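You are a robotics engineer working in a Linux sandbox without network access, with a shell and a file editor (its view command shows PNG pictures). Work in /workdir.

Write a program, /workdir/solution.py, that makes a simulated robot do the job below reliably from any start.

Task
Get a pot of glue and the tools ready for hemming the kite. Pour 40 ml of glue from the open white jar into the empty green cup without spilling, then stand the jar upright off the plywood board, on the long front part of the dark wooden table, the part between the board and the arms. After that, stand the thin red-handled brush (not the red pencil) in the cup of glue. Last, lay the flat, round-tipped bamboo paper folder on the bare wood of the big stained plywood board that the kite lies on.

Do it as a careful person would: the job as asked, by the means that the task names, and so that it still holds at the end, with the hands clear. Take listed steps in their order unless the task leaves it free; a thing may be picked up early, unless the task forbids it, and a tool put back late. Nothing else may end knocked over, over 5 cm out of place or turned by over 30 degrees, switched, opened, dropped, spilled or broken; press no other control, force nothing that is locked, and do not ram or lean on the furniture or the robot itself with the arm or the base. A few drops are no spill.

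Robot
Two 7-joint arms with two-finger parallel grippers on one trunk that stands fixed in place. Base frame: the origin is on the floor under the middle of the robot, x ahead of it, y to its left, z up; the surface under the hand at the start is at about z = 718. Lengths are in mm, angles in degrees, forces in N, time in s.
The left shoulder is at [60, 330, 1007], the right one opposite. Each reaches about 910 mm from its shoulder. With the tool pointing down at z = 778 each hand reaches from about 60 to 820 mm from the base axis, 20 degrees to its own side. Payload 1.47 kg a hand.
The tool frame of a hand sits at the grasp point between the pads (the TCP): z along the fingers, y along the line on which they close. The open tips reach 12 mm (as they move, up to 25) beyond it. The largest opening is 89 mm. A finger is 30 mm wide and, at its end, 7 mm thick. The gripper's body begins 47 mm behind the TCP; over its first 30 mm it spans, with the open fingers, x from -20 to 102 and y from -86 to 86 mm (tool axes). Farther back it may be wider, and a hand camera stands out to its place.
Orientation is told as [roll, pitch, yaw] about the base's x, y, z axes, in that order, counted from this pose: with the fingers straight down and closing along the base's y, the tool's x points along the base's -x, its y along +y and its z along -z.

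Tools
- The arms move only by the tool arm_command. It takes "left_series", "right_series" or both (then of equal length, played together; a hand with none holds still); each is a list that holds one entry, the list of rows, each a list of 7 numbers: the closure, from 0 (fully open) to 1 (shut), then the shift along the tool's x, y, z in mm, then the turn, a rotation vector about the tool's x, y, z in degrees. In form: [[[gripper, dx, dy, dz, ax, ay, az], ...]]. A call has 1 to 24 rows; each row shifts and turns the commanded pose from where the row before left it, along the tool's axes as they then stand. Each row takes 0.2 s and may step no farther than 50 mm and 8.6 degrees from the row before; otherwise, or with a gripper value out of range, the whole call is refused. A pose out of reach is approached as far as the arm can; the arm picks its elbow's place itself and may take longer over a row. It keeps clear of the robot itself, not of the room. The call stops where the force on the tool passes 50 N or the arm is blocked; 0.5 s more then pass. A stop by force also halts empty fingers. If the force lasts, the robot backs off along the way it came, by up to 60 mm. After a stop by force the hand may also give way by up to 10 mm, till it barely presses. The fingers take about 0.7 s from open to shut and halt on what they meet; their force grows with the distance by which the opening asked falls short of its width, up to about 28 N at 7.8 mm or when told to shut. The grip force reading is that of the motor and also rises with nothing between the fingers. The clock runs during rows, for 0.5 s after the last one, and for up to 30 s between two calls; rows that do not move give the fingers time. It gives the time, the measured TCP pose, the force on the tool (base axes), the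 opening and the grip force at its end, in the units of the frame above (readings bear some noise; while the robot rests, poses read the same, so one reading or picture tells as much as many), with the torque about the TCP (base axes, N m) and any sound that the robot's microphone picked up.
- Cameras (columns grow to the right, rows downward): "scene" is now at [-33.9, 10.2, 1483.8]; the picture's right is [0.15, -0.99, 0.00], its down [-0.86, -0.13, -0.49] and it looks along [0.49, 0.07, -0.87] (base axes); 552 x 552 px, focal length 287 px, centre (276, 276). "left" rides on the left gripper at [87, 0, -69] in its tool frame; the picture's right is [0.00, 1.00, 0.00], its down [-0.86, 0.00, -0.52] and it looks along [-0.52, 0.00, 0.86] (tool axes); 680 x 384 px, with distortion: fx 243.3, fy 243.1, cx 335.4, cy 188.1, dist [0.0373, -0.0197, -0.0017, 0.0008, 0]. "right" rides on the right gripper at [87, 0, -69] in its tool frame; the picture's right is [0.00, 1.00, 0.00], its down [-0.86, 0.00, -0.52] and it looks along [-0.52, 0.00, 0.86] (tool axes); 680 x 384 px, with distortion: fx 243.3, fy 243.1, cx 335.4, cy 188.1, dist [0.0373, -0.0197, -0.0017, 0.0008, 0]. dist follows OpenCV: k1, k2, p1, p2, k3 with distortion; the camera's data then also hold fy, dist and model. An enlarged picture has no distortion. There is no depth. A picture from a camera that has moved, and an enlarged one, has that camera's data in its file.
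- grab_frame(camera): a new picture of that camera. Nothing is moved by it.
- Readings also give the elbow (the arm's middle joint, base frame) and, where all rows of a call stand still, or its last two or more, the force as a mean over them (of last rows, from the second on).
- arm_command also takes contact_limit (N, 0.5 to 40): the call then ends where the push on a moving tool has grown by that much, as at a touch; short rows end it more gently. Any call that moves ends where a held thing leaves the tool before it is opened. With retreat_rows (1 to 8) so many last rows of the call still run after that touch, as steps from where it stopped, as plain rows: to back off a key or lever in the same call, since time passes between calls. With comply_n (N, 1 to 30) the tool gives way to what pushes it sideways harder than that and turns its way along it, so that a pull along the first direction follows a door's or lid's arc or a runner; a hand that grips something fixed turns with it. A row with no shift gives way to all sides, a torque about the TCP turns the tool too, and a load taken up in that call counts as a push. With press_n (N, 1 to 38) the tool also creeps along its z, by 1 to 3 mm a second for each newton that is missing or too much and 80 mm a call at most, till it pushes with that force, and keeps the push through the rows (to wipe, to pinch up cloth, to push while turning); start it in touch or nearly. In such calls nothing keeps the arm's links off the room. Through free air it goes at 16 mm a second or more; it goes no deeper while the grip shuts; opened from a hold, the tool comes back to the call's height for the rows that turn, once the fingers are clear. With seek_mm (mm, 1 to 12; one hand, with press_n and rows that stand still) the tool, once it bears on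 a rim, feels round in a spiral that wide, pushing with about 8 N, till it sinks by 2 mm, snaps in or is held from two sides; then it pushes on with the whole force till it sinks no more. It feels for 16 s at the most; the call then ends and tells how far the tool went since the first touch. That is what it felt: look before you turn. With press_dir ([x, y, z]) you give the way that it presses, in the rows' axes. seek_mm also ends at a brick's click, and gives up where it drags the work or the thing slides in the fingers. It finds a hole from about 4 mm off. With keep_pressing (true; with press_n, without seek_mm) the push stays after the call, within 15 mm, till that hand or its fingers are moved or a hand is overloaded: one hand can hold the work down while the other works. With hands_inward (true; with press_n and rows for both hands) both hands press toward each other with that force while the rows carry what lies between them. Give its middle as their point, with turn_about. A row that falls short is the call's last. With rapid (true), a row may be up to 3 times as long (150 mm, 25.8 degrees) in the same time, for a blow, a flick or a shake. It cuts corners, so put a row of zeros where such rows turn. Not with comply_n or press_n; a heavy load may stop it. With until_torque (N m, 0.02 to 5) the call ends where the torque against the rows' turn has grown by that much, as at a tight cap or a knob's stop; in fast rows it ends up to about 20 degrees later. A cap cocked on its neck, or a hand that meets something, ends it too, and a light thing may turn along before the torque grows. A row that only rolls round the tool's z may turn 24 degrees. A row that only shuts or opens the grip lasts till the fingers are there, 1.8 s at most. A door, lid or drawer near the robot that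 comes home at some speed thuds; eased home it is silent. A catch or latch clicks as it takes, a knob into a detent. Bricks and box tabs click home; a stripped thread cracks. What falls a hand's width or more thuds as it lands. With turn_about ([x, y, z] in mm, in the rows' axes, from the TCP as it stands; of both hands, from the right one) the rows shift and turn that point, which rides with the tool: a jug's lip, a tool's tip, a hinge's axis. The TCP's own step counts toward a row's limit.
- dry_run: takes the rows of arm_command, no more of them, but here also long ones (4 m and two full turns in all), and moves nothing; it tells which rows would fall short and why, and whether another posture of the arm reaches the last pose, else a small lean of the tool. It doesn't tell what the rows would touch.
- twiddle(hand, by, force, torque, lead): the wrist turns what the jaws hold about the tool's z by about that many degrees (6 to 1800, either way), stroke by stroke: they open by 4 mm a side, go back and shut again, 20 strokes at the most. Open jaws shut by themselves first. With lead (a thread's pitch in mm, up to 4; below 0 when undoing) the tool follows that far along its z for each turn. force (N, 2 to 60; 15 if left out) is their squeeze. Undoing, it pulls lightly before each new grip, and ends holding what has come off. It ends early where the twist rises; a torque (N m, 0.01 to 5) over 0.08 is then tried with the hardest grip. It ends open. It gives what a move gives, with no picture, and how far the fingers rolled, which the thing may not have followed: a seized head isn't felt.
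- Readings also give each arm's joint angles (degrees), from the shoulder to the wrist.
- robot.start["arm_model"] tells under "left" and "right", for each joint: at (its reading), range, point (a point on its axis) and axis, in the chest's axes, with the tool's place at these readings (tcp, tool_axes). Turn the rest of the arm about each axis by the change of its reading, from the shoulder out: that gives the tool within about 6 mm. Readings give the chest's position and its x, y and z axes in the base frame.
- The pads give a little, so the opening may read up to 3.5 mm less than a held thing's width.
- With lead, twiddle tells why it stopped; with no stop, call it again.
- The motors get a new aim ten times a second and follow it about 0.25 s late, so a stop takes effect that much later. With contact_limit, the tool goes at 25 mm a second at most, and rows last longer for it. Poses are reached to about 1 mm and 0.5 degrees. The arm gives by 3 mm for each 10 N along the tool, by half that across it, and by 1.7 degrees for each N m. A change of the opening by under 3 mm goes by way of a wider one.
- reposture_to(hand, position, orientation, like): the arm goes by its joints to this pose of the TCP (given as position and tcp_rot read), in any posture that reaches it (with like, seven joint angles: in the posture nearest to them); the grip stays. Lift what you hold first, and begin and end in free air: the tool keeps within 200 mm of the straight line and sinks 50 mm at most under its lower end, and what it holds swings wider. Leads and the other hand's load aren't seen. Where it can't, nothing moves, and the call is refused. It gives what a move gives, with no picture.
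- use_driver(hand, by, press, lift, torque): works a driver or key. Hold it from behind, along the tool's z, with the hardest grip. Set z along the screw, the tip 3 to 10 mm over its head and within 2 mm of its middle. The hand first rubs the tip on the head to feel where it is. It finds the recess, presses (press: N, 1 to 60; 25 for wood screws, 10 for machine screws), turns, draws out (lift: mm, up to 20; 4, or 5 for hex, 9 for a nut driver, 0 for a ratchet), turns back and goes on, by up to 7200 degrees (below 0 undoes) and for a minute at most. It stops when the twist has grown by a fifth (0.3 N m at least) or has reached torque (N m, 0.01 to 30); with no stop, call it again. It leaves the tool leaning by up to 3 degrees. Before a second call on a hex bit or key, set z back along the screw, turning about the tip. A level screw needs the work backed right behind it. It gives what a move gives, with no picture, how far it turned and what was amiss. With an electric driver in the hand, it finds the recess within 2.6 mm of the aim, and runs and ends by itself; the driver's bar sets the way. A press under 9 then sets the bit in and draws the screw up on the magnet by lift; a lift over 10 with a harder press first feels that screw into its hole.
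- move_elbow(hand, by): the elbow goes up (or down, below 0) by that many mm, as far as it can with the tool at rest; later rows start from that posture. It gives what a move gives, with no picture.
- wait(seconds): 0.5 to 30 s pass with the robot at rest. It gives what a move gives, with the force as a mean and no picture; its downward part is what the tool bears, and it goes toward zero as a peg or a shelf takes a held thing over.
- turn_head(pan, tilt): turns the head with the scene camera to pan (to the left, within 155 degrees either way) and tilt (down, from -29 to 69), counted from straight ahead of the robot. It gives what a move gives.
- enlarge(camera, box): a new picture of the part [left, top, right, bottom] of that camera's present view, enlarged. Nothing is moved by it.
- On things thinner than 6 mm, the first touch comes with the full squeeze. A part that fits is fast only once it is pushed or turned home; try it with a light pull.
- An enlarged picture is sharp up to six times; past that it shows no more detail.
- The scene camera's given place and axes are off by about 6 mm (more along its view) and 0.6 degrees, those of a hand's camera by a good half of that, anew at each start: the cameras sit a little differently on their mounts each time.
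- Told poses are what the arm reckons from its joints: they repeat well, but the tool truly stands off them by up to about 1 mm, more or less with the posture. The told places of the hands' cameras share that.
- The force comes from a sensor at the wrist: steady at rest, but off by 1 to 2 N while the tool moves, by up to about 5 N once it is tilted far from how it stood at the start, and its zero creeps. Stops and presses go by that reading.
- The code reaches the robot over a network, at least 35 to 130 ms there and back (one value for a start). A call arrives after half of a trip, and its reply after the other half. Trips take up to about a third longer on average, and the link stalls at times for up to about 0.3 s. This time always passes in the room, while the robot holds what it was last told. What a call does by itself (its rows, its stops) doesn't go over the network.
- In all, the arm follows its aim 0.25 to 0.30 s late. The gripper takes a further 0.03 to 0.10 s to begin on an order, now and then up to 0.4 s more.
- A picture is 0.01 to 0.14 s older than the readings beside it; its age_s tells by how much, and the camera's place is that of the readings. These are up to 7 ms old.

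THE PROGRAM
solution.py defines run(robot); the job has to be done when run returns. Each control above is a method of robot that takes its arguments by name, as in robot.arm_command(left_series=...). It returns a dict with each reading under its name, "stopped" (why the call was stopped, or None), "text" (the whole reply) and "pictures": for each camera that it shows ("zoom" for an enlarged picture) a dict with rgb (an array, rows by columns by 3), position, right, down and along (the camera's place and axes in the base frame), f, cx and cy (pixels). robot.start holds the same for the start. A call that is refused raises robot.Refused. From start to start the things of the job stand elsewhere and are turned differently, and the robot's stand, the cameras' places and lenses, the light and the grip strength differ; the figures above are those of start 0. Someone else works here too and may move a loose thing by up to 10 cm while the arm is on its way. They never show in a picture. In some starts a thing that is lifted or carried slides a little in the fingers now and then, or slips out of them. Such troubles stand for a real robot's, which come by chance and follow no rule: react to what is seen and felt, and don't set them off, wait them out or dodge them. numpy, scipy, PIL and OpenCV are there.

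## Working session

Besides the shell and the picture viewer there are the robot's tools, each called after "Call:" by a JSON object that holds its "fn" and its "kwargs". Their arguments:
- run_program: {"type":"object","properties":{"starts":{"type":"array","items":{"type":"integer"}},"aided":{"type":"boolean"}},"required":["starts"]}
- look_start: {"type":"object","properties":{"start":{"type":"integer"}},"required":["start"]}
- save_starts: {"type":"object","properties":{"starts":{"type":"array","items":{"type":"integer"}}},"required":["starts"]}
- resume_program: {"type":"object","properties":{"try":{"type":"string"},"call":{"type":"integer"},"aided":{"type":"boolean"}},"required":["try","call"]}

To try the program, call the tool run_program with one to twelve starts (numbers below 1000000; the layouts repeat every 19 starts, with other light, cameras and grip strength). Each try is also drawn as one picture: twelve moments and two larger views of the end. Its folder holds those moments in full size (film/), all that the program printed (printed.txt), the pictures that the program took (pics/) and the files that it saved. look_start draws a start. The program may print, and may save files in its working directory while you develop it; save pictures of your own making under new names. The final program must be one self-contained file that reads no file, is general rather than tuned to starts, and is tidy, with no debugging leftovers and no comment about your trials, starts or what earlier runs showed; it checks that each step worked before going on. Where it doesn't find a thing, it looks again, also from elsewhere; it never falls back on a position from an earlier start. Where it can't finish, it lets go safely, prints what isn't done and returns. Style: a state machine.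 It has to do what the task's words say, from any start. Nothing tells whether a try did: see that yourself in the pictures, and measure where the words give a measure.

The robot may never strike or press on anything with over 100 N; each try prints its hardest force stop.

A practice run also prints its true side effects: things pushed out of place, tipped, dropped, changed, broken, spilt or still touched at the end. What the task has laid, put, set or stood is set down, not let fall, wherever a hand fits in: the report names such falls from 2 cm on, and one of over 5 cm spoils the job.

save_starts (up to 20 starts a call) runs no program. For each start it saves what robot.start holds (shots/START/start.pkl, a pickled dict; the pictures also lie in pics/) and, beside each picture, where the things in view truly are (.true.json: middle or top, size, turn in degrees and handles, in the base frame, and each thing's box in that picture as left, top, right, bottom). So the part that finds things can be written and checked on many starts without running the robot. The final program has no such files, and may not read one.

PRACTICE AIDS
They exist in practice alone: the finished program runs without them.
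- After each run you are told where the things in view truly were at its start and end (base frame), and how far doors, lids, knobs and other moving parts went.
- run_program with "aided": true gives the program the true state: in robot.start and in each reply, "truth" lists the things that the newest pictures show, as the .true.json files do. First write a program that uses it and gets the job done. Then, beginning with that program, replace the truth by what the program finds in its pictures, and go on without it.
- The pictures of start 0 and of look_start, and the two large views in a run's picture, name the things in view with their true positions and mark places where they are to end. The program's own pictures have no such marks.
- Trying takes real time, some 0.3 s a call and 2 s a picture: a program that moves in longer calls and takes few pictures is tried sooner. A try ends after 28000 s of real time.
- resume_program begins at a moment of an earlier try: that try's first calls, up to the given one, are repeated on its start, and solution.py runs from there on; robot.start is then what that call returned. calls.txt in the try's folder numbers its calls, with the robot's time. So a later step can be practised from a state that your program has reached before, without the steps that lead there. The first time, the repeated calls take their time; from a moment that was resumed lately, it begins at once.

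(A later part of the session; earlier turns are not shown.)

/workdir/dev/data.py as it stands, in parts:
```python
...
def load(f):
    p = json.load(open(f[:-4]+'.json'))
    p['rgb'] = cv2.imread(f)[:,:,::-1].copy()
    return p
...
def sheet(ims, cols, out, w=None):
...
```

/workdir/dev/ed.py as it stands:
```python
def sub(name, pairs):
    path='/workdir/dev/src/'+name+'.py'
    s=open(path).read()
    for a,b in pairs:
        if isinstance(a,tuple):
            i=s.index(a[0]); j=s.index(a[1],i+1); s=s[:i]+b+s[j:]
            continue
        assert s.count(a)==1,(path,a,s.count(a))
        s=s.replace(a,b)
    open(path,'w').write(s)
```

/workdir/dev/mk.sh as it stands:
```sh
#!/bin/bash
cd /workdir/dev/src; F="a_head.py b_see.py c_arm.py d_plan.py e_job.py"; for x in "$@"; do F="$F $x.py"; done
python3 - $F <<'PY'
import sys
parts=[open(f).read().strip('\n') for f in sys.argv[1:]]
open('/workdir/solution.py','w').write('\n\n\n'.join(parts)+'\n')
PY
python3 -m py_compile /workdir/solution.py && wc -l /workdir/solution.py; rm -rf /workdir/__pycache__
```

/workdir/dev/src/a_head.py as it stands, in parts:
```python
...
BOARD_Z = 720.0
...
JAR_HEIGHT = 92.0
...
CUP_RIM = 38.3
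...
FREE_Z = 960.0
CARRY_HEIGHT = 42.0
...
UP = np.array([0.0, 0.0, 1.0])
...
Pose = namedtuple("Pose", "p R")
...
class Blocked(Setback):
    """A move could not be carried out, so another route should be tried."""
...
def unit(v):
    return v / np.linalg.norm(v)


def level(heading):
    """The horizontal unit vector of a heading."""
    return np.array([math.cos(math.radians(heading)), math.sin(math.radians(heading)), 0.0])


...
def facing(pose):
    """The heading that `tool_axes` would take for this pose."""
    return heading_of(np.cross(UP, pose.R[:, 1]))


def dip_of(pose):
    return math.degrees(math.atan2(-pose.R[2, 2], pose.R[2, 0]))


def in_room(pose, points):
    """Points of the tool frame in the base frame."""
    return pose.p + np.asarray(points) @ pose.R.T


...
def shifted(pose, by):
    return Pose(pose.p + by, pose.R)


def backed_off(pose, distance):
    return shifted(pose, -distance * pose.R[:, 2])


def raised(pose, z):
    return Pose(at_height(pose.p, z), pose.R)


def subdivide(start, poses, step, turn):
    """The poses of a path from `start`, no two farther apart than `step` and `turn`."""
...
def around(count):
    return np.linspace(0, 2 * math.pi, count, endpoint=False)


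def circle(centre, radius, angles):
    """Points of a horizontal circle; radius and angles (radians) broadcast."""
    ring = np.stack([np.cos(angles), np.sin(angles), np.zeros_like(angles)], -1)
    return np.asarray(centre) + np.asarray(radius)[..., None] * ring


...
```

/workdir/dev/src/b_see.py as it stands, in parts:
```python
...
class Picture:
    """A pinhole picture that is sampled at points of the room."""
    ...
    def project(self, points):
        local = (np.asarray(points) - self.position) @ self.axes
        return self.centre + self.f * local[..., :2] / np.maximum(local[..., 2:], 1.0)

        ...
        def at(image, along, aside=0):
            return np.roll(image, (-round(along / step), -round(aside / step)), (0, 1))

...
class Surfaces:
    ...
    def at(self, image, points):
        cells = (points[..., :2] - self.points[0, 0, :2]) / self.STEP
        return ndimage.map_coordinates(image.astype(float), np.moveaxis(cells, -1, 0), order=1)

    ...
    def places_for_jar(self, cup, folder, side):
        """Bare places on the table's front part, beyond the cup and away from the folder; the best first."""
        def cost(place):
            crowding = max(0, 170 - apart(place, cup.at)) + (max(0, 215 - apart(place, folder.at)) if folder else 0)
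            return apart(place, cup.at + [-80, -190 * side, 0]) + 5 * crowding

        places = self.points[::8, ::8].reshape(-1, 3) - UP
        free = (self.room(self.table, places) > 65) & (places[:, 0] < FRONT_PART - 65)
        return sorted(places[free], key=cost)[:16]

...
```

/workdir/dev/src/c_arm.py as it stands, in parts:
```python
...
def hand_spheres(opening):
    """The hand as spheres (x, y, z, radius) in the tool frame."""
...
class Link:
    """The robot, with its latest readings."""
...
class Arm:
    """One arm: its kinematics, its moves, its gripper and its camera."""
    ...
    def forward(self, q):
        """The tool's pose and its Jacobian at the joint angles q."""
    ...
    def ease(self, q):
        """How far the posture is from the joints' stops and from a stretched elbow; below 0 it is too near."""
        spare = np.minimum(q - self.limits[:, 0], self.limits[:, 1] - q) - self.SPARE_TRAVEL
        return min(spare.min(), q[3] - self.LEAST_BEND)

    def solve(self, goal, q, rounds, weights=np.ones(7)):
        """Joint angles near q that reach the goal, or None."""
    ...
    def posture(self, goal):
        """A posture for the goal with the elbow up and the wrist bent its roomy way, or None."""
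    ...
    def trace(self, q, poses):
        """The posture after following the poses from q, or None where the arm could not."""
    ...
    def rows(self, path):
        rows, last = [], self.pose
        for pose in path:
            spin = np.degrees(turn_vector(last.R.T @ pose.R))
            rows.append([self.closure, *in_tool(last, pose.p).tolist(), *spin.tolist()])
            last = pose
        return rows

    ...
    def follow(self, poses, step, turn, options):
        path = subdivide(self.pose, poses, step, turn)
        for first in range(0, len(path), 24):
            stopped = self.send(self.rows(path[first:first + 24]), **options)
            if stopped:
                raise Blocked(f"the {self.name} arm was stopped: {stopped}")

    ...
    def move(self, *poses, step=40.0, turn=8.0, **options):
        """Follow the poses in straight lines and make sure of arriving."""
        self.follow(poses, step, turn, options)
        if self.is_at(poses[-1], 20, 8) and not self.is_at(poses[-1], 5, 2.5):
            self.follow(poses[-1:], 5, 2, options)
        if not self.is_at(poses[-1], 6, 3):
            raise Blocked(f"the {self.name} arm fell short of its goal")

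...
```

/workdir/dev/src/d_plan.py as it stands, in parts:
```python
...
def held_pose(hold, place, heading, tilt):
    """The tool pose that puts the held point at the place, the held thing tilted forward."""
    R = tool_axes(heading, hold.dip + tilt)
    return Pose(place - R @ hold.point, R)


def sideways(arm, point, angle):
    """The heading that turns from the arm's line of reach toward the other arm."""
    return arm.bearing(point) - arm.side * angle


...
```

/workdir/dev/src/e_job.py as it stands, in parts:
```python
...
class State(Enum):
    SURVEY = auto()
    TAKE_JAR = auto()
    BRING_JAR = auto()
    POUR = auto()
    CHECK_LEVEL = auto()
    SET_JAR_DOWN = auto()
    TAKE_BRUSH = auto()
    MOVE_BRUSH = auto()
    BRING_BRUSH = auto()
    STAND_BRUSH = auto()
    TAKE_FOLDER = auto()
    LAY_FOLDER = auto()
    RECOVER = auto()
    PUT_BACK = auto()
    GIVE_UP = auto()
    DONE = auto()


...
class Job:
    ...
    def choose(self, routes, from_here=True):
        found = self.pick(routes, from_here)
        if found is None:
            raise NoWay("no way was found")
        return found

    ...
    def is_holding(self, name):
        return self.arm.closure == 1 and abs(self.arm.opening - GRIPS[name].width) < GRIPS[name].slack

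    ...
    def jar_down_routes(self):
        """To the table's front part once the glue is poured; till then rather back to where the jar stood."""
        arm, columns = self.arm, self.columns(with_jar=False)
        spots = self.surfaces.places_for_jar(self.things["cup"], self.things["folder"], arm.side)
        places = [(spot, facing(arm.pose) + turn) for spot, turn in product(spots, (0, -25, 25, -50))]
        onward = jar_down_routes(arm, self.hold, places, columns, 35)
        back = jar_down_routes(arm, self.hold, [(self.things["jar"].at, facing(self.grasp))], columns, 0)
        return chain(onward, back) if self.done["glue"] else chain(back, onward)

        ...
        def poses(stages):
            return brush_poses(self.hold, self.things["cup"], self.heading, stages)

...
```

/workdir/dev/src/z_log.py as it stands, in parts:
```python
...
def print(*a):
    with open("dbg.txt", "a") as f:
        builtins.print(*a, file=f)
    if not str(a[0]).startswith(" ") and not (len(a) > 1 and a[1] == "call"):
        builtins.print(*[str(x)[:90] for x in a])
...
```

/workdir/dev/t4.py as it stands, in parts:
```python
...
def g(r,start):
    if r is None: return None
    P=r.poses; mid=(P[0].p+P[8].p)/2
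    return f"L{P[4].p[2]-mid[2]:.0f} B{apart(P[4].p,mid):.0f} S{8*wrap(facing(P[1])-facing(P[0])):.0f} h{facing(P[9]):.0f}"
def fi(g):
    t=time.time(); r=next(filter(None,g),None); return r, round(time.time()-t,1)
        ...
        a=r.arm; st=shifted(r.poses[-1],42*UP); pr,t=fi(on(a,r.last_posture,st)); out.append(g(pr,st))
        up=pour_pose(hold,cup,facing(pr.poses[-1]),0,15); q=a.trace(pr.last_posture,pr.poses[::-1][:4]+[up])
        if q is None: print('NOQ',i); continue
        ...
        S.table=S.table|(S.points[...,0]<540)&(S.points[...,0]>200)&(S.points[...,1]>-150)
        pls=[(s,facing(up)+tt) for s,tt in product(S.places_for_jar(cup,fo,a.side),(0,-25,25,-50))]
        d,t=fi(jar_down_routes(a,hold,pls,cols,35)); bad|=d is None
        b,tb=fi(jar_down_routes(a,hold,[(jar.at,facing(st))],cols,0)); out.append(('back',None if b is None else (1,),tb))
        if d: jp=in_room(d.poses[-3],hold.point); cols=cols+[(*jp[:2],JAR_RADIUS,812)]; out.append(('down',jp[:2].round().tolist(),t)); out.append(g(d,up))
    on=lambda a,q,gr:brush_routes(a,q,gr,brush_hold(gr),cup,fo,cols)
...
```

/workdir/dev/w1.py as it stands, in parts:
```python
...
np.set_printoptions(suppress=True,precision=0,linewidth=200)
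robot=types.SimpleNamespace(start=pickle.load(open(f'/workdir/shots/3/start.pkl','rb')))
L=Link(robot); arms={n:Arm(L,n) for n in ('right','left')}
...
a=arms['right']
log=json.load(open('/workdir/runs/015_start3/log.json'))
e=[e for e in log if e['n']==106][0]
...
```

```bash
cd /workdir; cat > dev/w2.py <<'E'
import pickle, time, types, sys, json, glob, re
sys.path.insert(0,'/workdir/dev')
from data import *
exec(''.join(open('/workdir/dev/src/'+n+'.py').read() for n in ('a_head','b_see','c_arm','d_plan')))
ims=[]
for s in (0,3,7,11):
    robot=types.SimpleNamespace(start=pickle.load(open(f'/workdir/shots/{s}/start.pkl','rb')))
    L=Link(robot); P=Picture(robot.start['pictures']['scene']); im=cv2.resize(P.rgb.astype(np.uint8),None,fx=2,fy=2,interpolation=cv2.INTER_CUBIC)[:620]
    im=np.ascontiguousarray(im)
    def pt(p): return tuple((P.project(p)*2).round().astype(int).tolist())
    for n in ('right','left'):
        a=Arm(L,n); W=a.points[5]; E=a.points[3]
        cv2.line(im,pt(W),pt(a.points[4]-a.axes[4]*330),(255,0,0),1)
        for k in range(-125,126,25): cv2.circle(im,pt(W+k*a.axes[5]),4 if k==0 else 2,(0,0,255) if k>0 else (0,160,0),-1)
        for b in (50,100,150,200,250):
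            for k in range(-100,101,25): cv2.circle(im,pt(W-b*a.axes[4]+k*a.axes[5]),2,(0,0,255) if k>0 else (0,160,0),-1)
        cv2.circle(im,pt(a.points[6]),4,(255,0,255),-1); cv2.circle(im,pt(E),4,(255,0,255),-1)
    ims.append(im)
sheet(ims,2,'/workdir/pics/m.png',2000)
E
python3 dev/w2.py
```

```text
(no output)
```

View /workdir/pics/m.png

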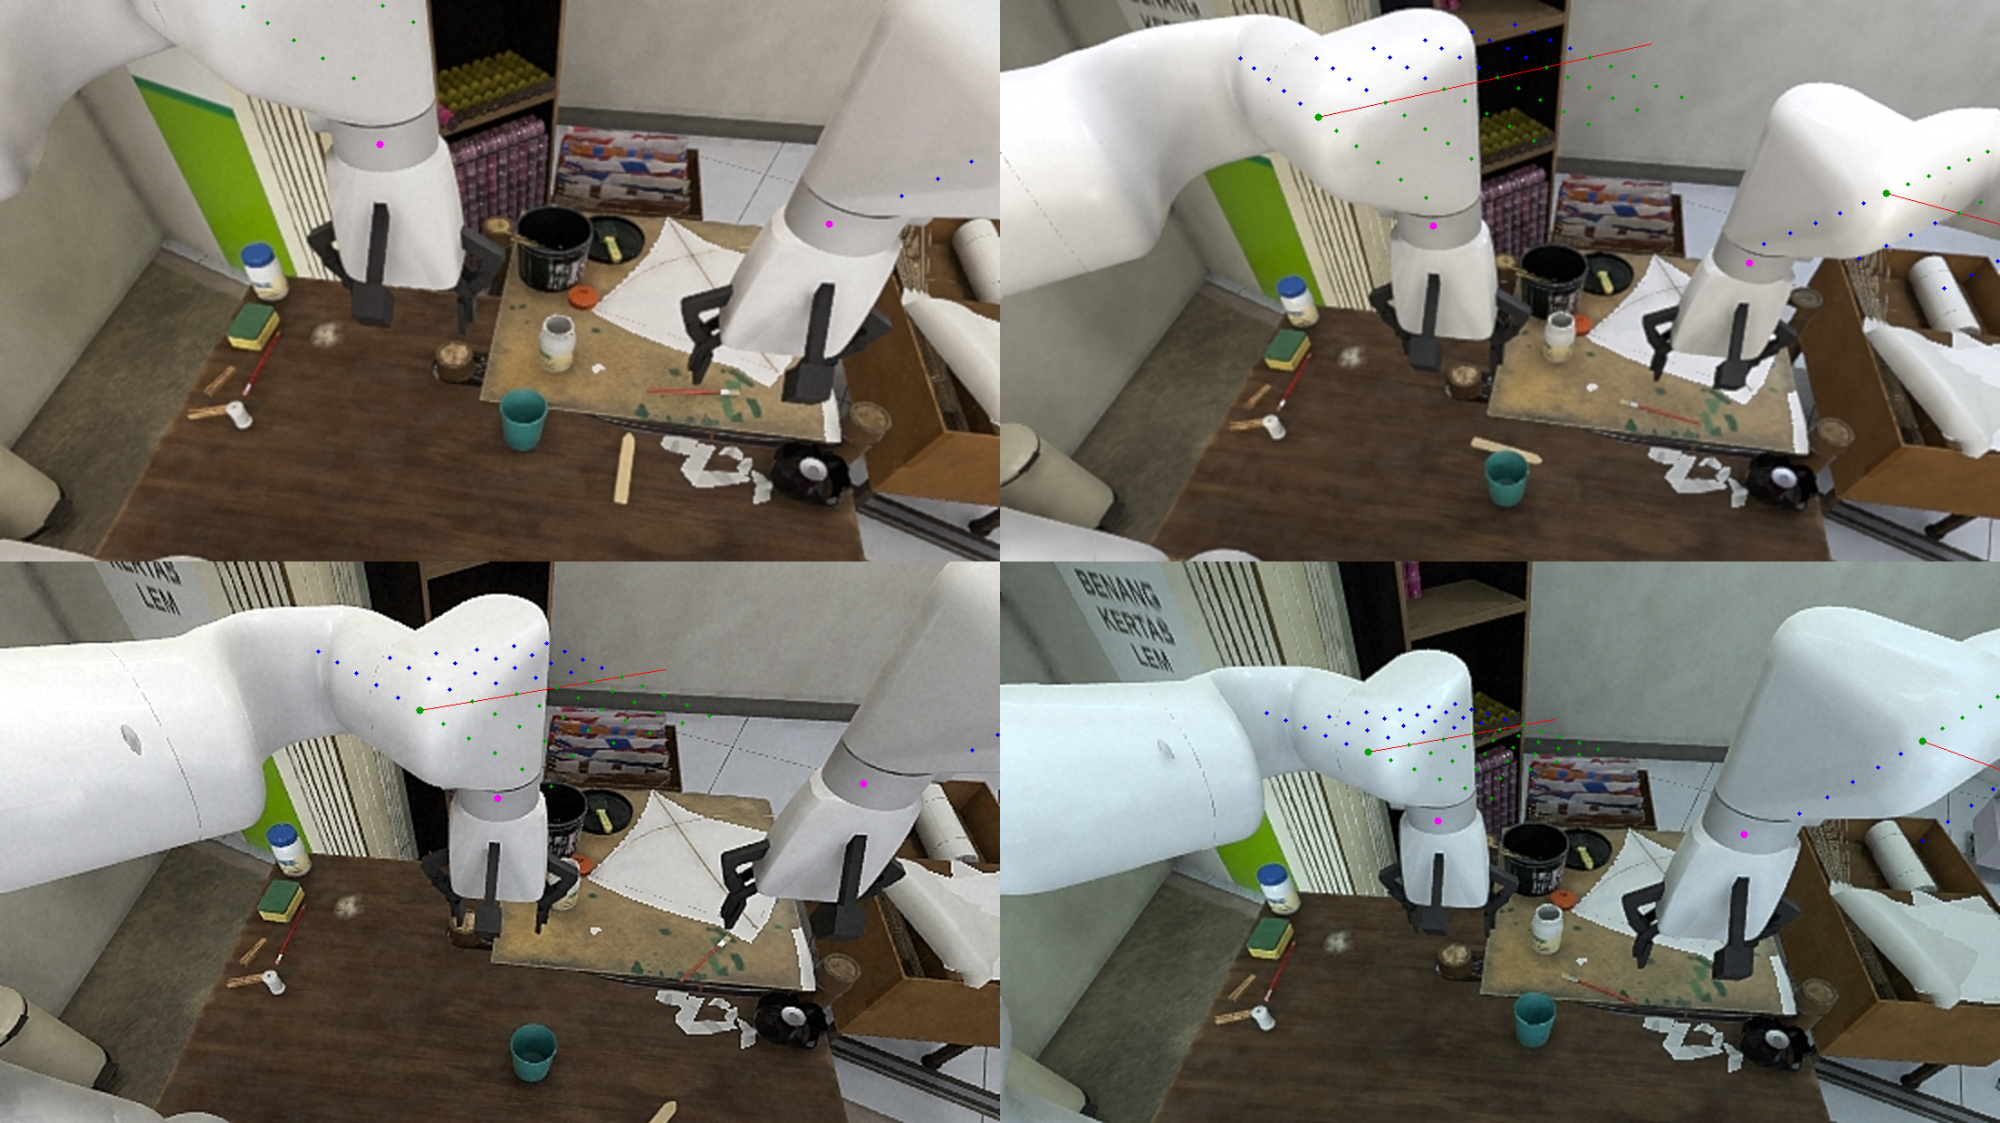

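```bash
cd /workdir; cp -r dev/src dev/src_v2; python3 - <<'E'
import sys; sys.path.insert(0,'dev')
from ed import sub
sub('c_arm',[
(('def clearance(poses','class Link:'),'''def least_gap(centres, radii, columns):
    """The least gap between spheres and upright columns (x, y, radius, top)."""
    columns = np.asarray(columns, float)
    beside = np.linalg.norm(centres[:, None, :2] - columns[:, :2], axis=2) - columns[:, 2]
    above = centres[:, 2:] - columns[:, 3]
    return (np.hypot(np.maximum(beside, 0), np.maximum(above, 0)) - radii[:, None]).min()


def clearance(poses, spheres, columns):
    """The least gap between the columns and spheres that are carried through the poses."""
    columns = np.array(columns, float)
    return min(least_gap(in_room(pose, spheres[:, :3]), spheres[:, 3], columns)
               for pose in subdivide(poses[0], poses, 20, 10))


'''),
('''    LEAST_BEND = math.radians(26)
''','''    LEAST_BEND = math.radians(26)
    # Spheres of the forearm: back from the wrist, out along the wrist's hinge, radius.
    FOREARM = np.array([(0, 0, 48), (0, 55, 50), (60, 55, 45), (120, 45, 48), (190, 10, 58), (260, 0, 60)], float)
'''),
(('    def forward(self, q):','    def ease(self'),'''    def forward(self, q):
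        """The tool's pose, the joints' axes and points on these axes, at the joint angles q."""
        R, t = np.eye(3), np.zeros(3)
        axes, points = np.empty((7, 3)), np.empty((7, 3))
        for i, angle in enumerate(q - self.rest):
            axes[i], points[i] = R @ self.axes[i], R @ self.points[i] + t
            K = self.crosses[i]
            R = R @ (np.eye(3) + math.sin(angle) * K + (1 - math.cos(angle)) * K @ K)
            t = points[i] - R @ self.points[i]
        return Pose(R @ self.home.p + t, R @ self.home.R), axes, points

    def forearm_gap(self, q, columns):
        """The least gap between the forearm and the table or the columns."""
        _, axes, points = self.forward(q)
        centres, radii = points[5] + self.side * self.FOREARM[:, :2] @ axes[4:6], self.FOREARM[:, 2]
        return min(least_gap(centres, radii, columns), (centres[:, 2] - radii).min() - BOARD_Z)

'''),
('''            pose, J = self.forward(q)
''','''            pose, axes, points = self.forward(q)
'''),
('''            step = weights * (J.T''','''            J = np.vstack([np.cross(axes, pose.p - points).T / 300, axes.T])
            step = weights * (J.T'''),
(('    def trace(self','    def rows(self'),'''    def trace(self, q, poses, columns):
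        """The posture after following the poses from q; None where the arm could not, or its forearm is in the way."""
        if q is None:
            return None
        least_ease, least_room = min(0.0, self.ease(q) - 0.05), min(15.0, self.forearm_gap(q, columns) - 2)
        for pose in subdivide(self.forward(q)[0], poses, 50, 12):
            reached = self.solve(pose, q, 12)
            if reached is None or np.abs(reached - q).max() > 1.0:
                return None
            q = reached
            if self.ease(q) < least_ease or self.forearm_gap(q, columns) < least_room:
                return None
        return q

'''),
('''    def touch_down(self, z, slack):''','''    def rise(self, back=0.0):
        """Back off along the fingers and go up into free air; ending a little short of it does no harm."""
        if back:
            self.follow([backed_off(self.pose, back)], 15, 8, {})
        if self.pose.p[2] < FREE_Z - 5:
            self.follow([self.above(self.pose)], 30, 8, {})
        if self.pose.p[2] < FREE_Z - 40:
            raise Blocked(f"the {self.name} arm did not get clear of the table")

    def touch_down(self, z, slack):'''),
])
sub('d_plan',[
('def route(arm, poses, posture=None):','def route(arm, poses, columns, posture=None):'),
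('last = arm.trace(first, poses)','last = arm.trace(first, poses, columns)'),
('route(arm, poses, posture) if gap','route(arm, poses, columns, posture) if gap'),
('route(arm, endings[index])','route(arm, endings[index], columns)'),
('route(arm, path + endings[index], posture)','route(arm, path + endings[index], columns, posture)'),
('back, raised(back, FREE_Z)]','back, arm.above(back)]'),
])
sub('e_job',[
('''                self.blocks[self.state] += isinstance(setback, Blocked)
''','''                has_slipped = self.held is not None and not self.is_holding(self.held)
                self.blocks[self.state] += isinstance(setback, Blocked) and not has_slipped
'''),
('''        arm.move(backed_off(arm.pose, 85), step=15)
        arm.move(raised(arm.pose, FREE_Z))
''','''        arm.rise(back=85)
'''),
('''        arm.move(backed_off(arm.pose, 70), step=15)
        arm.move(raised(arm.pose, FREE_Z))
''','''        arm.rise(back=70)
'''),
('*way, down, away = self.choose(routes).poses','*way, down, _ = self.choose(routes).poses'),
('''        arm.move(shifted(arm.pose, 30 * UP), step=10)
        arm.move(away)
''','''        arm.rise(back=30)
'''),
(('        if not self.held and arm.pose.p[2] < FREE_Z - 50:','    def step_aside'),'''        arm.rise(back=50 if not self.held and arm.pose.p[2] < FREE_Z - 50 else 0)

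'''),
('route(arm, [goal], arm.joints) for','route(arm, [goal], self.columns(self.held != "jar"), arm.joints) for'),
])
E
dev/mk.sh
cat > dev/w2.py <<'E'
import pickle, time, types, sys, json, glob, re
sys.path.insert(0,'/workdir/dev')
from data import *
exec(''.join(open('/workdir/dev/src/'+n+'.py').read() for n in ('a_head','b_see','c_arm','d_plan')))
ims=[]
for s in (3,7,11,5):
    robot=types.SimpleNamespace(start=pickle.load(open(f'/workdir/shots/{s}/start.pkl','rb')))
    L=Link(robot); P=Picture(robot.start['pictures']['scene']); im=cv2.resize(P.rgb.astype(np.uint8),None,fx=2,fy=2,interpolation=cv2.INTER_CUBIC)[:620]
    im=np.ascontiguousarray(im)
    def pt(p): return tuple((P.project(p)*2).round().astype(int).tolist())
    for n in ('right','left'):
        a=Arm(L,n); _,axes,points=a.forward(a.joints)
        C=points[5]+a.side*a.FOREARM[:,:2]@axes[4:6]
        for c,r in zip(C,a.FOREARM[:,2]):
            d=unit(c-P.position); u=unit(np.cross(d,UP)); v=np.cross(d,u)
            cv2.polylines(im,[np.array([pt(c+r*(u*math.cos(t)+v*math.sin(t))) for t in around(40)])],True,(255,0,0),1)
    ims.append(im)
sheet(ims,2,'/workdir/pics/m.png',1600)
E
python3 dev/w2.py
```

```text
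1598 /workdir/solution.py
```

View /workdir/pics/m.png

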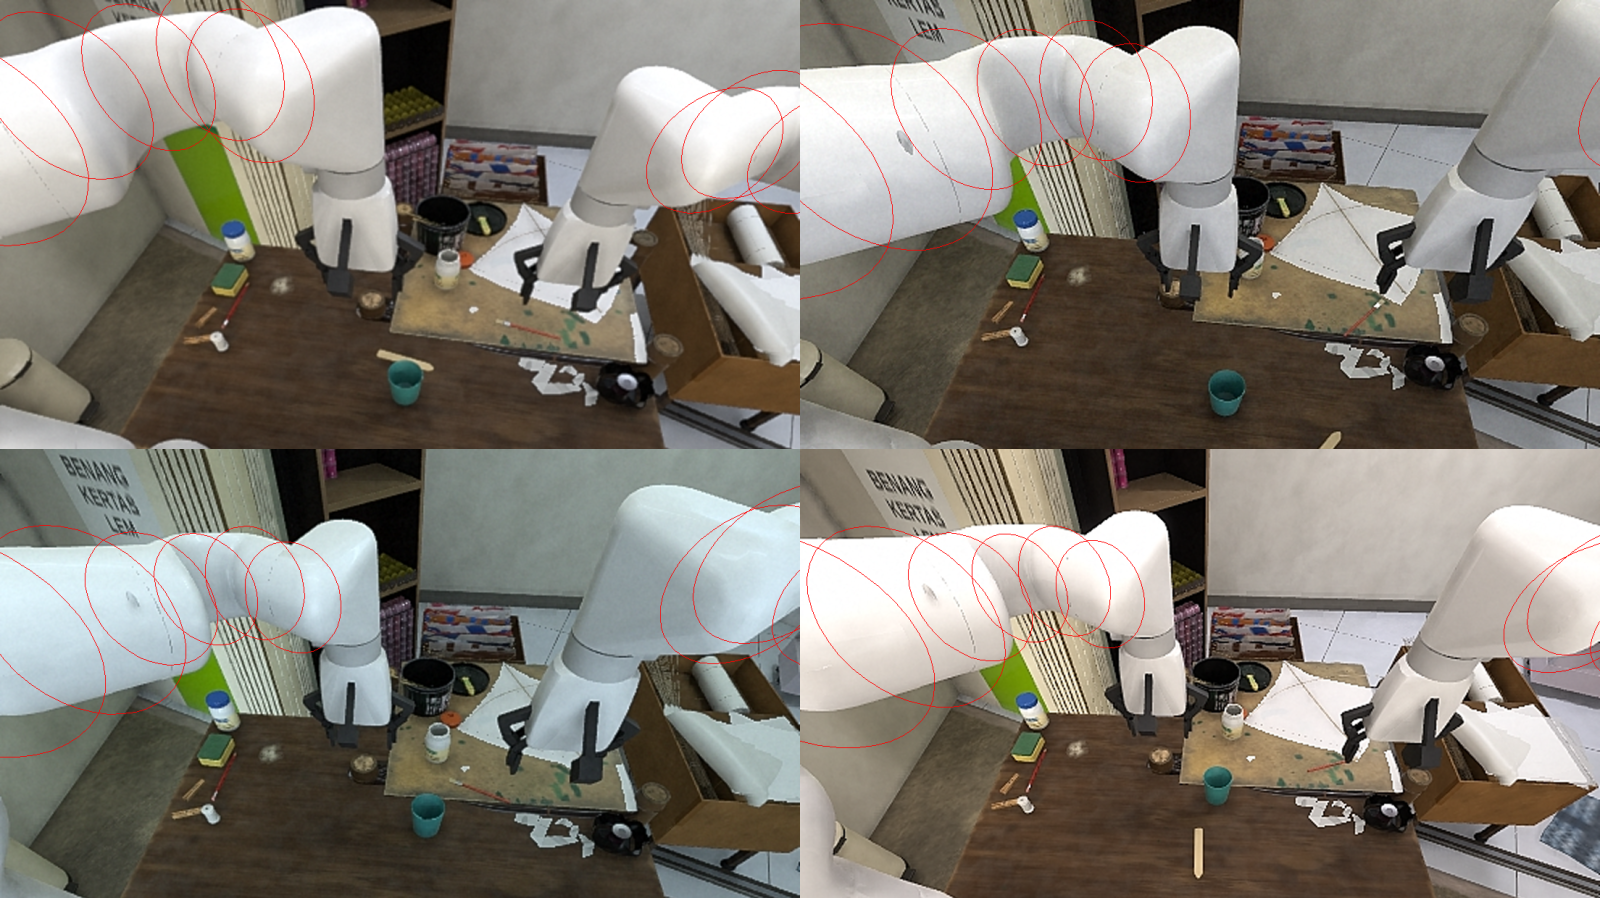

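```bash
cd /workdir; sed -i 's/pr.poses\[::-1\]\[:4\]+\[up\])/pr.poses[::-1][:4]+[up],cols)/' dev/t4.py; time python3 dev/t4.py 0 0 v
```

```text
0 | jar ('r', 63) 0.1s L0 B0 S52 h115 | back (1,) 0.1s | down [386.0, 254.0] 0.8s L45 B0 S-25 h90 | brush ('r', 96) 0.1s L0 B0 S14 h110 | folder ('r', -5) 0.1s L0 B0 S-85 h-90
BAD 1 ['', '', '', '', '', '', ''] [[721.0, -94.0], [510.0, -57.0], [627.0, -349.0], [341.0, -164.0]] 93 -176
2 | jar ('r', 69) 0.1s L0 B0 S33 h102 | back (1,) 0.1s | down [482.0, 158.0] 0.7s L45 B90 S-25 h77 | brush ('r', -90) 0.1s L0 B0 S157 h67 | folder ('r', -82) 0.1s L0 B90 S-8 h-90
BAD 3 ['', '', '', '', '', '', ''] [[808.0, 20.0], [417.0, 80.0], [661.0, -213.0], [511.0, 93.0]] 78 -101
4 | jar ('r', 60) 0.1s L0 B0 S52 h112 | back (1,) 0.1s | down [418.0, 254.0] 0.7s L45 B0 S-25 h87 | brush ('r', 95) 0.1s L0 B0 S12 h107 | folder ('r', -99) 0.2s L0 B0 S-21 h-120
5 | jar ('r', 55) 0.1s L0 B0 S53 h108 | back (1,) 0.1s | down [482.0, 254.0] 1.2s L45 B0 S-25 h83 | brush ('r', 111) 0.1s L0 B0 S-8 h103 | folder ('r', -177) 0.3s L0 B90 S-93 h90
BAD 6 ['', '', '', '', '', '', ''] [[817.0, -104.0], [474.0, -81.0], [678.0, -75.0], [322.0, -359.0]] -83 -144
7 | jar ('r', 57) 0.1s L0 B0 S65 h122 | back (1,) 0.0s | down [290.0, 222.0] 0.4s L45 B0 S25 h147 | brush ('r', 140) 0.1s L0 B0 S-23 h117 | folder ('r', -37) 0.2s L0 B0 S-83 h-120
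BAD 8 ['', '', '', '', '', '', ''] [[769.0, -28.0], [501.0, -2.0], [659.0, -314.0], [441.0, -195.0]] 91 -107
9 | jar ('r', 59) 0.1s L0 B0 S52 h112 | back (1,) 0.1s | down [418.0, 254.0] 0.7s L45 B0 S-25 h87 | brush ('r', -56) 0.1s L0 B0 S163 h107 | folder ('l', -170) 2.1s L0 B0 S80 h-90
10 | jar ('r', 111) 0.1s L0 B0 S3 h114 | back (1,) 0.0s | down [386.0, 254.0] 0.4s L45 B0 S-25 h89 | brush ('r', 72) 0.1s L0 B0 S37 h109 | folder ('l', -157) 0.2s L0 B0 S67 h-90
BAD 11 ['', '', '', '', '', '', ''] [[756.0, -33.0], [504.0, -15.0], [632.0, -151.0], [239.0, -169.0]] 68 -40
12 | jar ('r', 58) 0.1s L0 B0 S51 h109 | back (1,) 0.1s | down [450.0, 222.0] 0.7s L45 B0 S-25 h84 | brush ('r', -101) 0.1s L0 B0 S205 h104 | folder ('r', 151) 0.2s L0 B0 S-61 h90
13 | jar ('r', 55) 0.1s L0 B0 S53 h109 | back (1,) 0.1s | down [418.0, 222.0] 0.5s L45 B0 S-25 h84 | brush ('r', 101) 0.1s L0 B0 S3 h104 | folder ('r', 57) 0.2s L0 B90 S33 h90
14 | jar ('r', 58) 0.1s L0 B0 S67 h125 | back (1,) 0.0s | down [258.0, 222.0] 0.5s L45 B0 S25 h150 | brush ('r', -99) 0.1s L0 B0 S219 h120 | folder ('l', 78) 0.2s L0 B0 S-18 h60
15 | jar ('r', 55) 0.1s L0 B0 S52 h107 | back (1,) 0.1s | down [450.0, 190.0] 0.6s L45 B0 S-25 h82 | brush ('l', 100) 0.1s L0 B90 S-205 h-105 | folder ('r', 22) 0.2s L0 B90 S68 h90
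16 | jar ('r', 57) 0.1s L0 B0 S66 h122 | back (1,) 0.0s | down [258.0, 190.0] 0.4s L45 B0 S25 h147 | brush ('r', -87) 0.1s L0 B0 S204 h117 | folder ('r', -159) 0.2s L0 B0 S69 h-90
17 | jar ('r', 60) 0.1s L0 B0 S53 h114 | back (1,) 0.1s | down [386.0, 254.0] 0.4s L45 B0 S-25 h89 | brush ('r', -77) 0.1s L0 B0 S201 h124 | folder ('r', 117) 0.2s L0 B0 S-27 h90
18 | jar ('r', 63) 0.1s L0 B0 S64 h127 | back (1,) 0.0s | down [290.0, 286.0] 0.4s L45 B0 S25 h152 | brush ('r', -88) 0.1s L0 B0 S210 h122 | folder ('r', 86) 0.1s L0 B0 S4 h90
real	0m34.117s
user	0m33.062s
sys	0m0.130s
```

```bash
cd /workdir; cat > dev/w3.py <<'E'
import pickle, time, types, sys, json, glob, re
sys.path.insert(0,'/workdir/dev')
exec(''.join(open('/workdir/dev/src/'+n+'.py').read() for n in ('a_head','b_see','c_arm','d_plan')))
np.set_printoptions(suppress=True,precision=0,linewidth=200)
robot=types.SimpleNamespace(start=pickle.load(open(f'/workdir/shots/3/start.pkl','rb')))
L=Link(robot); arms={n:Arm(L,n) for n in ('right','left')}
for d in sorted(glob.glob('/workdir/runs/01[2-5]*')):
    T=open(d+'/dbg.txt').read().split('\n'); log=json.load(open(d+'/log.json'))
    cup=[e['truth']['cup'] for e in log if e['truth'].get('cup')][0]['centre']; cols=[(*cup[:2],CUP_RIM,803)]
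    out=[]
    for i,l in enumerate(T):
        m=re.match(r'(\w+) call (\d+) .* (right|left) (\[.*\]) w',l)
        if not m: continue
        a=arms[m[3]]; q=np.radians(eval(m[4]))
        if m[1]=='BRING_JAR':
            P=a.forward(q)[0]; 
            for pose in subdivide(P,[shifted(P,-42*UP)],20,5): q=a.solve(pose,q,30)
            out.append(f'grasp {a.forearm_gap(q,[(0,0,1,0)]):.0f}/{a.forearm_gap(q,cols):.0f}')
        if m[1]=='SURVEY' and last=='SET_JAR_DOWN':
            P=a.forward(q)[0]; D=shifted(raised(P,756+0),85*math.cos(math.radians(dip_of(P)))*level(facing(P)))
            B=backed_off(D,85); g=[]
            for goal in (B,D):
                for pose in subdivide(a.forward(q)[0],[goal],20,5):
                    q2=a.solve(pose,q,30); q=q if q2 is None else q2
                g.append(f'{a.forearm_gap(q,[(0,0,1,0)]):.0f}/{a.forearm_gap(q,cols):.0f}')
            out.append(f'down {D.p[:2]} h{facing(D):.0f} back {g[0]} down {g[1]}')
        last=m[1]
    print(d[-11:],cup[:2],out)
E
python3 dev/w3.py
```

```text
Traceback (most recent call last):
  File "/workdir/dev/w3.py", line 19, in <module>
    if m[1]=='SURVEY' and last=='SET_JAR_DOWN':
                          ^^^^
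NameError: name 'last' is not defined. Did you mean: 'list'?
```

```bash
cd /workdir; sed -i 's/^    out=\[\]/    out=[]; last=None/' dev/w3.py; python3 dev/w3.py
```

```text
/012_start0 [528.0, 60.0] []
012_start10 [495.0, 20.0] []
012_start21 [564.0, -68.0] []
/012_start3 [417.0, 80.0] []
/013_start0 [528.0, 60.0] ['grasp 178/168', 'down [384. 286.] h96 back 155/137 down 122/113']
/013_start3 [417.0, 80.0] ['grasp 157/157', 'down [319. 318.] h144 back 108/46 down 76/-7']
014_start14 [325.0, -9.0] ['grasp 183/183', 'down [260. 188.] h165 back 122/122 down 95/64']
014_start15 [555.0, -23.0] ['grasp 156/134', 'down [449. 226.] h87 back 157/134 down 126/110']
014_start25 [474.0, -81.0] ['grasp 171/156']
/014_start3 [417.0, 80.0] ['grasp 157/157', 'down [324. 320.] h143 back 108/47 down 76/-7']
014_start30 [504.0, -15.0] ['grasp 173/147', 'down [390. 184.] h91 back 186/159 down 150/118']
014_start36 [492.0, 14.0] ['grasp 188/168', 'down [418. 255.] h134 back 105/37 down 75/-8']
/015_start0 [528.0, 60.0] ['grasp 106/106', 'down [718.  30.] h64 back 139/139 down 102/102', 'grasp 107/107', 'down [719.  26.] h63 back 138/138 down 101/101', 'grasp 103/103', 'down [392. 254.] h89 back 158/157 down 127/118']
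/015_start2 [564.0, -68.0] ['grasp 112/89', 'down [727. -89.] h56 back 215/181 down 149/99', 'grasp 118/118', 'down [387. 124.] h103 back 153/145 down 125/115']
015_start25 [474.0, -81.0] ['grasp 83/83', 'down [445. 161.] h130 back 121/62 down 93/10']
/015_start3 [417.0, 80.0] ['grasp 73/73', 'down [814.  13.] h59 back 124/124 down 73/73', 'grasp 73/73', 'grasp 270/270', 'down [296. 329.] h149 back 64/21 down 48/-29']
```

```bash
cd /workdir; python3 - <<'E'
s=open('dev/t4.py').read()
s=s.replace("        b,tb=fi(jar_down","""        if d is None:
            why=[]
            for place,h in pls:
                down = held_pose(hold, place + JAR_HEIGHT * UP, h, 0); back = backed_off(down, 85)
                poses = [shifted(down, CARRY_HEIGHT * UP), down, back, a.above(back)]
                why.append('c' if clearance(poses, hand_spheres(89), cols)<=35 else 'P' if a.posture(poses[0]) is None else 'K' if not route(a,poses,[(0,0,1,0)]) else 'F' if not route(a,poses,cols) else 'O')
            print(i,'h',round(facing(up)),[(p[0][:2].round().astype(int).tolist(),''.join(why[4*k:4*k+4])) for k,p in enumerate(pls[::4])])
        b,tb=fi(jar_down""")
open('dev/t4.py','w').write(s)
E
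python3 dev/t4.py 0 0
```

```text
1 h 106 [([418, 126], 'cccP'), ([450, 126], 'cccc'), ([418, 158], 'cccP'), ([450, 158], 'cccP'), ([418, 94], 'cccP'), ([386, 126], 'cccP'), ([386, 158], 'cKcP'), ([482, 126], 'cccc'), ([482, 158], 'cccc'), ([418, 190], 'cKcP'), ([386, 94], 'cccP'), ([450, 190], 'ccFP'), ([386, 190], 'cKcP'), ([354, 126], 'cKcP'), ([482, 190], 'ccFP'), ([450, 94], 'cccc')]
BAD 1 ['', '', '', '', '', '', ''] [[721.0, -94.0], [510.0, -57.0], [627.0, -349.0], [341.0, -164.0]] 93 -176
3 h 124 [([322, 254], 'cccc'), ([322, 286], 'cccc'), ([354, 254], 'cccc'), ([354, 286], 'cccc'), ([290, 254], 'cccP'), ([290, 286], 'cccP'), ([322, 222], 'cccc'), ([322, 318], 'ccKK'), ([354, 318], 'ccPO'), ([386, 286], 'cccc'), ([290, 222], 'cccP'), ([290, 318], 'ccFP'), ([386, 318], 'ccPc'), ([258, 254], 'cccP'), ([258, 286], 'cOcP'), ([418, 286], 'ccPc')]
BAD 3 ['', '', '', '', '', '', ''] [[808.0, 20.0], [417.0, 80.0], [661.0, -213.0], [511.0, 93.0]] 78 -101
6 h 106 [([386, 94], 'cccP'), ([386, 126], 'cccP'), ([418, 94], 'cccc'), ([418, 126], 'cccP'), ([354, 94], 'cccP'), ([354, 126], 'cKcP'), ([386, 158], 'cKcP'), ([418, 158], 'cccP'), ([386, 62], 'cccc'), ([450, 94], 'cccc'), ([450, 126], 'cccc'), ([354, 62], 'cccP'), ([354, 158], 'cKcP'), ([322, 94], 'cOcP'), ([450, 158], 'ccFP'), ([322, 126], 'cOcP')]
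BAD 6 ['', '', '', '', '', '', ''] [[817.0, -104.0], [474.0, -81.0], [678.0, -75.0], [322.0, -359.0]] -83 -144
8 h 112 [([418, 190], 'cccP'), ([450, 190], 'cccc'), ([418, 158], 'cccc'), ([418, 222], 'cccP'), ([386, 190], 'cccP'), ([450, 222], 'cccK'), ([386, 158], 'cccP'), ([386, 222], 'cOcP'), ([450, 158], 'cccc'), ([482, 190], 'cccc'), ([418, 254], 'ccFP'), ([354, 190], 'cKcP'), ([482, 222], 'cccc'), ([386, 126], 'cccP'), ([450, 254], 'ccKK'), ([354, 158], 'cccP')]
BAD 8 ['', '', '', '', '', '', ''] [[769.0, -28.0], [501.0, -2.0], [659.0, -314.0], [441.0, -195.0]] 91 -107
11 h 110 [([418, 190], 'cccP'), ([418, 158], 'cccP'), ([450, 190], 'cccc'), ([450, 158], 'cccc'), ([386, 190], 'cOcP'), ([386, 158], 'cccP'), ([418, 222], 'cccP'), ([450, 222], 'ccFK'), ([482, 190], 'cccc'), ([482, 158], 'cccc'), ([386, 222], 'cOcP'), ([386, 126], 'cccP'), ([354, 190], 'cKcP'), ([418, 126], 'cccc'), ([354, 158], 'cKcP'), ([482, 222], 'ccKO')]
BAD 11 ['', '', '', '', '', '', ''] [[756.0, -33.0], [504.0, -15.0], [632.0, -151.0], [239.0, -169.0]] 68 -40
```

```bash
cd /workdir; python3 - <<'E'
import sys; sys.path.insert(0,'dev')
from ed import sub
sub('c_arm',[('min(15.0, self.forearm_gap','min(30.0, self.forearm_gap')])
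sub('b_see',[('''        return sorted(places[free], key=cost)[:16]''','''        return sorted(places[free], key=cost)[:50]'''),
('cup.at + [-80, -190 * side, 0]','cup.at + [-130, -170 * side, 0]')])
sub('e_job',[('''        places = [(spot, facing(arm.pose) + turn) for spot, turn in product(spots, (0, -25, 25, -50))]
''','''        places = [(spot, sideways(arm, spot, angle)) for spot, angle in product(spots, (45, 30, 60, 15, 80))]
''')])
s=open('dev/t4.py').read()
s=s.replace("pls=[(s,facing(up)+tt) for s,tt in product(S.places_for_jar(cup,fo,a.side),(0,-25,25,-50))]","pls=[(s,sideways(a,s,tt)) for s,tt in product(S.places_for_jar(cup,fo,a.side),(45,30,60,15,80))]")
s=s.replace("why[4*k:4*k+4])) for k,p in enumerate(pls[::4])","why[5*k:5*k+5])) for k,p in enumerate(pls[::5])")
s=s.replace("out.append(g(d,up))","out.append(g(d,up)); out.append('cup',) if 0 else out.append(f'cup{cup.at[:2].round().astype(int).tolist()} F{min(a.forearm_gap(a.trace(d.first_posture,d.poses[:k],cols[:-1]),cols[:-1]) for k in range(8,13)):.0f}')")
open('dev/t4.py','w').write(s)
E
python3 dev/t4.py 0 0 v
```

```text
0 | jar ('r', 63) 0.1s L0 B0 S52 h115 | back (1,) 0.1s | down [322.0, 158.0] 3.0s L0 B280 S-8 h107 cup[528, 60] F128 | brush ('r', 96) 0.1s L0 B0 S14 h110 | folder ('r', -5) 0.1s L0 B0 S-85 h-90
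1 | jar ('r', 55) 0.1s L0 B0 S52 h106 | back (1,) 0.1s | down [322.0, 126.0] 3.0s L45 B0 S-1 h105 cup[510, -57] F115 | brush ('r', -87) 0.1s L0 B0 S188 h101 | folder ('r', -176) 0.2s L0 B0 S-94 h90
2 | jar ('r', 69) 0.1s L0 B0 S33 h102 | back (1,) 0.1s | down [354.0, 94.0] 2.4s L0 B280 S-2 h100 cup[564, -68] F133 | brush ('r', -90) 0.1s L0 B0 S157 h67 | folder ('r', -82) 0.1s L0 B90 S-8 h-90
3 | jar ('r', 60) 0.1s L0 B0 S64 h124 | back (1,) 0.0s | down [258.0, -2.0] 2.1s L0 B280 S15 h139 cup[417, 80] F129 | brush ('r', -102) 0.1s L0 B0 S251 h149 | folder ('r', -101) 0.1s L0 B0 S11 h-90
4 | jar ('r', 60) 0.1s L0 B0 S52 h112 | back (1,) 0.1s | down [322.0, 126.0] 2.8s L0 B280 S-6 h105 cup[528, 18] F132 | brush ('r', 95) 0.1s L0 B0 S12 h107 | folder ('r', -99) 0.2s L0 B0 S-21 h-120
5 | jar ('r', 55) 0.1s L0 B0 S53 h108 | back (1,) 0.1s | down [418.0, 254.0] 5.9s L45 B0 S-19 h89 cup[557, -12] F127 | brush ('r', 111) 0.1s L0 B0 S-8 h103 | folder ('r', -177) 0.3s L0 B90 S-93 h90
6 | jar ('r', 52) 0.1s L0 B0 S54 h106 | back (1,) 0.0s | down [290.0, 126.0] 2.4s L45 B0 S2 h108 cup[474, -81] F103 | brush ('r', 97) 0.1s L0 B0 S4 h101 | folder ('r', -144) 0.2s L0 B0 S24 h-120
7 | jar ('r', 57) 0.1s L0 B0 S65 h122 | back (1,) 0.0s | down [258.0, 286.0] 2.1s L45 B0 S31 h152 cup[366, -5] F41 | brush ('r', 140) 0.1s L0 B0 S-23 h117 | folder ('r', -37) 0.2s L0 B0 S-83 h-120
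8 | jar ('r', 58) 0.1s L0 B0 S54 h112 | back (1,) 0.1s | down [290.0, 126.0] 2.2s L0 B280 S-3 h108 cup[501, -2] F133 | brush ('r', -89) 0.1s L0 B0 S196 h107 | folder ('r', -107) 0.1s L0 B0 S-13 h-120
9 | jar ('r', 59) 0.1s L0 B0 S52 h112 | back (1,) 0.1s | down [322.0, 126.0] 2.7s L0 B280 S-7 h105 cup[525, 17] F131 | brush ('r', -56) 0.1s L0 B0 S163 h107 | folder ('l', -170) 1.9s L0 B0 S80 h-90
10 | jar ('r', 111) 0.1s L0 B0 S3 h114 | back (1,) 0.0s | down [290.0, 126.0] 2.2s L0 B280 S-6 h108 cup[495, 20] F134 | brush ('r', 72) 0.1s L0 B0 S37 h109 | folder ('l', -157) 0.2s L0 B0 S67 h-90
11 | jar ('r', 58) 0.1s L0 B0 S52 h110 | back (1,) 0.1s | down [290.0, 126.0] 2.0s L0 B280 S-2 h108 cup[504, -15] F132 | brush ('r', -112) 0.1s L0 B90 S217 h105 | folder ('r', -40) 0.2s L0 B0 S-50 h-90
12 | jar ('r', 58) 0.1s L0 B0 S51 h109 | back (1,) 0.1s | down [354.0, 126.0] 2.1s L0 B280 S-7 h102 cup[546, -3] F130 | brush ('r', -101) 0.1s L0 B0 S205 h104 | folder ('r', 151) 0.2s L0 B0 S-61 h90
13 | jar ('r', 55) 0.1s L0 B0 S53 h109 | back (1,) 0.1s | down [290.0, 126.0] 2.5s L0 B280 S-0 h108 cup[519, -26] F133 | brush ('r', 101) 0.1s L0 B0 S3 h104 | folder ('r', 57) 0.2s L0 B90 S33 h90
14 | jar ('r', 58) 0.1s L0 B0 S67 h125 | back (1,) 0.0s | down [258.0, 222.0] 2.6s L45 B0 S25 h150 cup[325, -9] F32 | brush ('r', -99) 0.1s L0 B0 S219 h120 | folder ('l', 78) 0.2s L0 B0 S-18 h60
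15 | jar ('r', 55) 0.1s L0 B0 S52 h107 | back (1,) 0.1s | down [354.0, 126.0] 2.4s L0 B280 S-5 h102 cup[555, -23] F130 | brush ('l', 100) 0.1s L0 B90 S-205 h-105 | folder ('r', 22) 0.2s L0 B90 S68 h90
16 | jar ('r', 57) 0.1s L0 B0 S66 h122 | back (1,) 0.0s | down [386.0, 190.0] 1.9s L0 B280 S-4 h118 cup[330, -37] F34 | brush ('r', -87) 0.1s L0 B0 S204 h117 | folder ('r', -159) 0.2s L0 B0 S69 h-90
17 | jar ('r', 60) 0.1s L0 B0 S53 h114 | back (1,) 0.1s | down [290.0, 126.0] 2.0s L0 B280 S-5 h108 cup[492, 14] F132 | brush ('r', -77) 0.1s L0 B90 S186 h109 | folder ('r', 117) 0.2s L0 B0 S-27 h90
18 | jar ('r', 63) 0.1s L0 B0 S64 h127 | back (1,) 0.0s | down [354.0, 286.0] 2.0s L45 B0 S17 h145 cup[369, 70] F40 | brush ('r', -88) 0.1s L0 B0 S210 h122 | folder ('r', 86) 0.1s L0 B0 S4 h90
```

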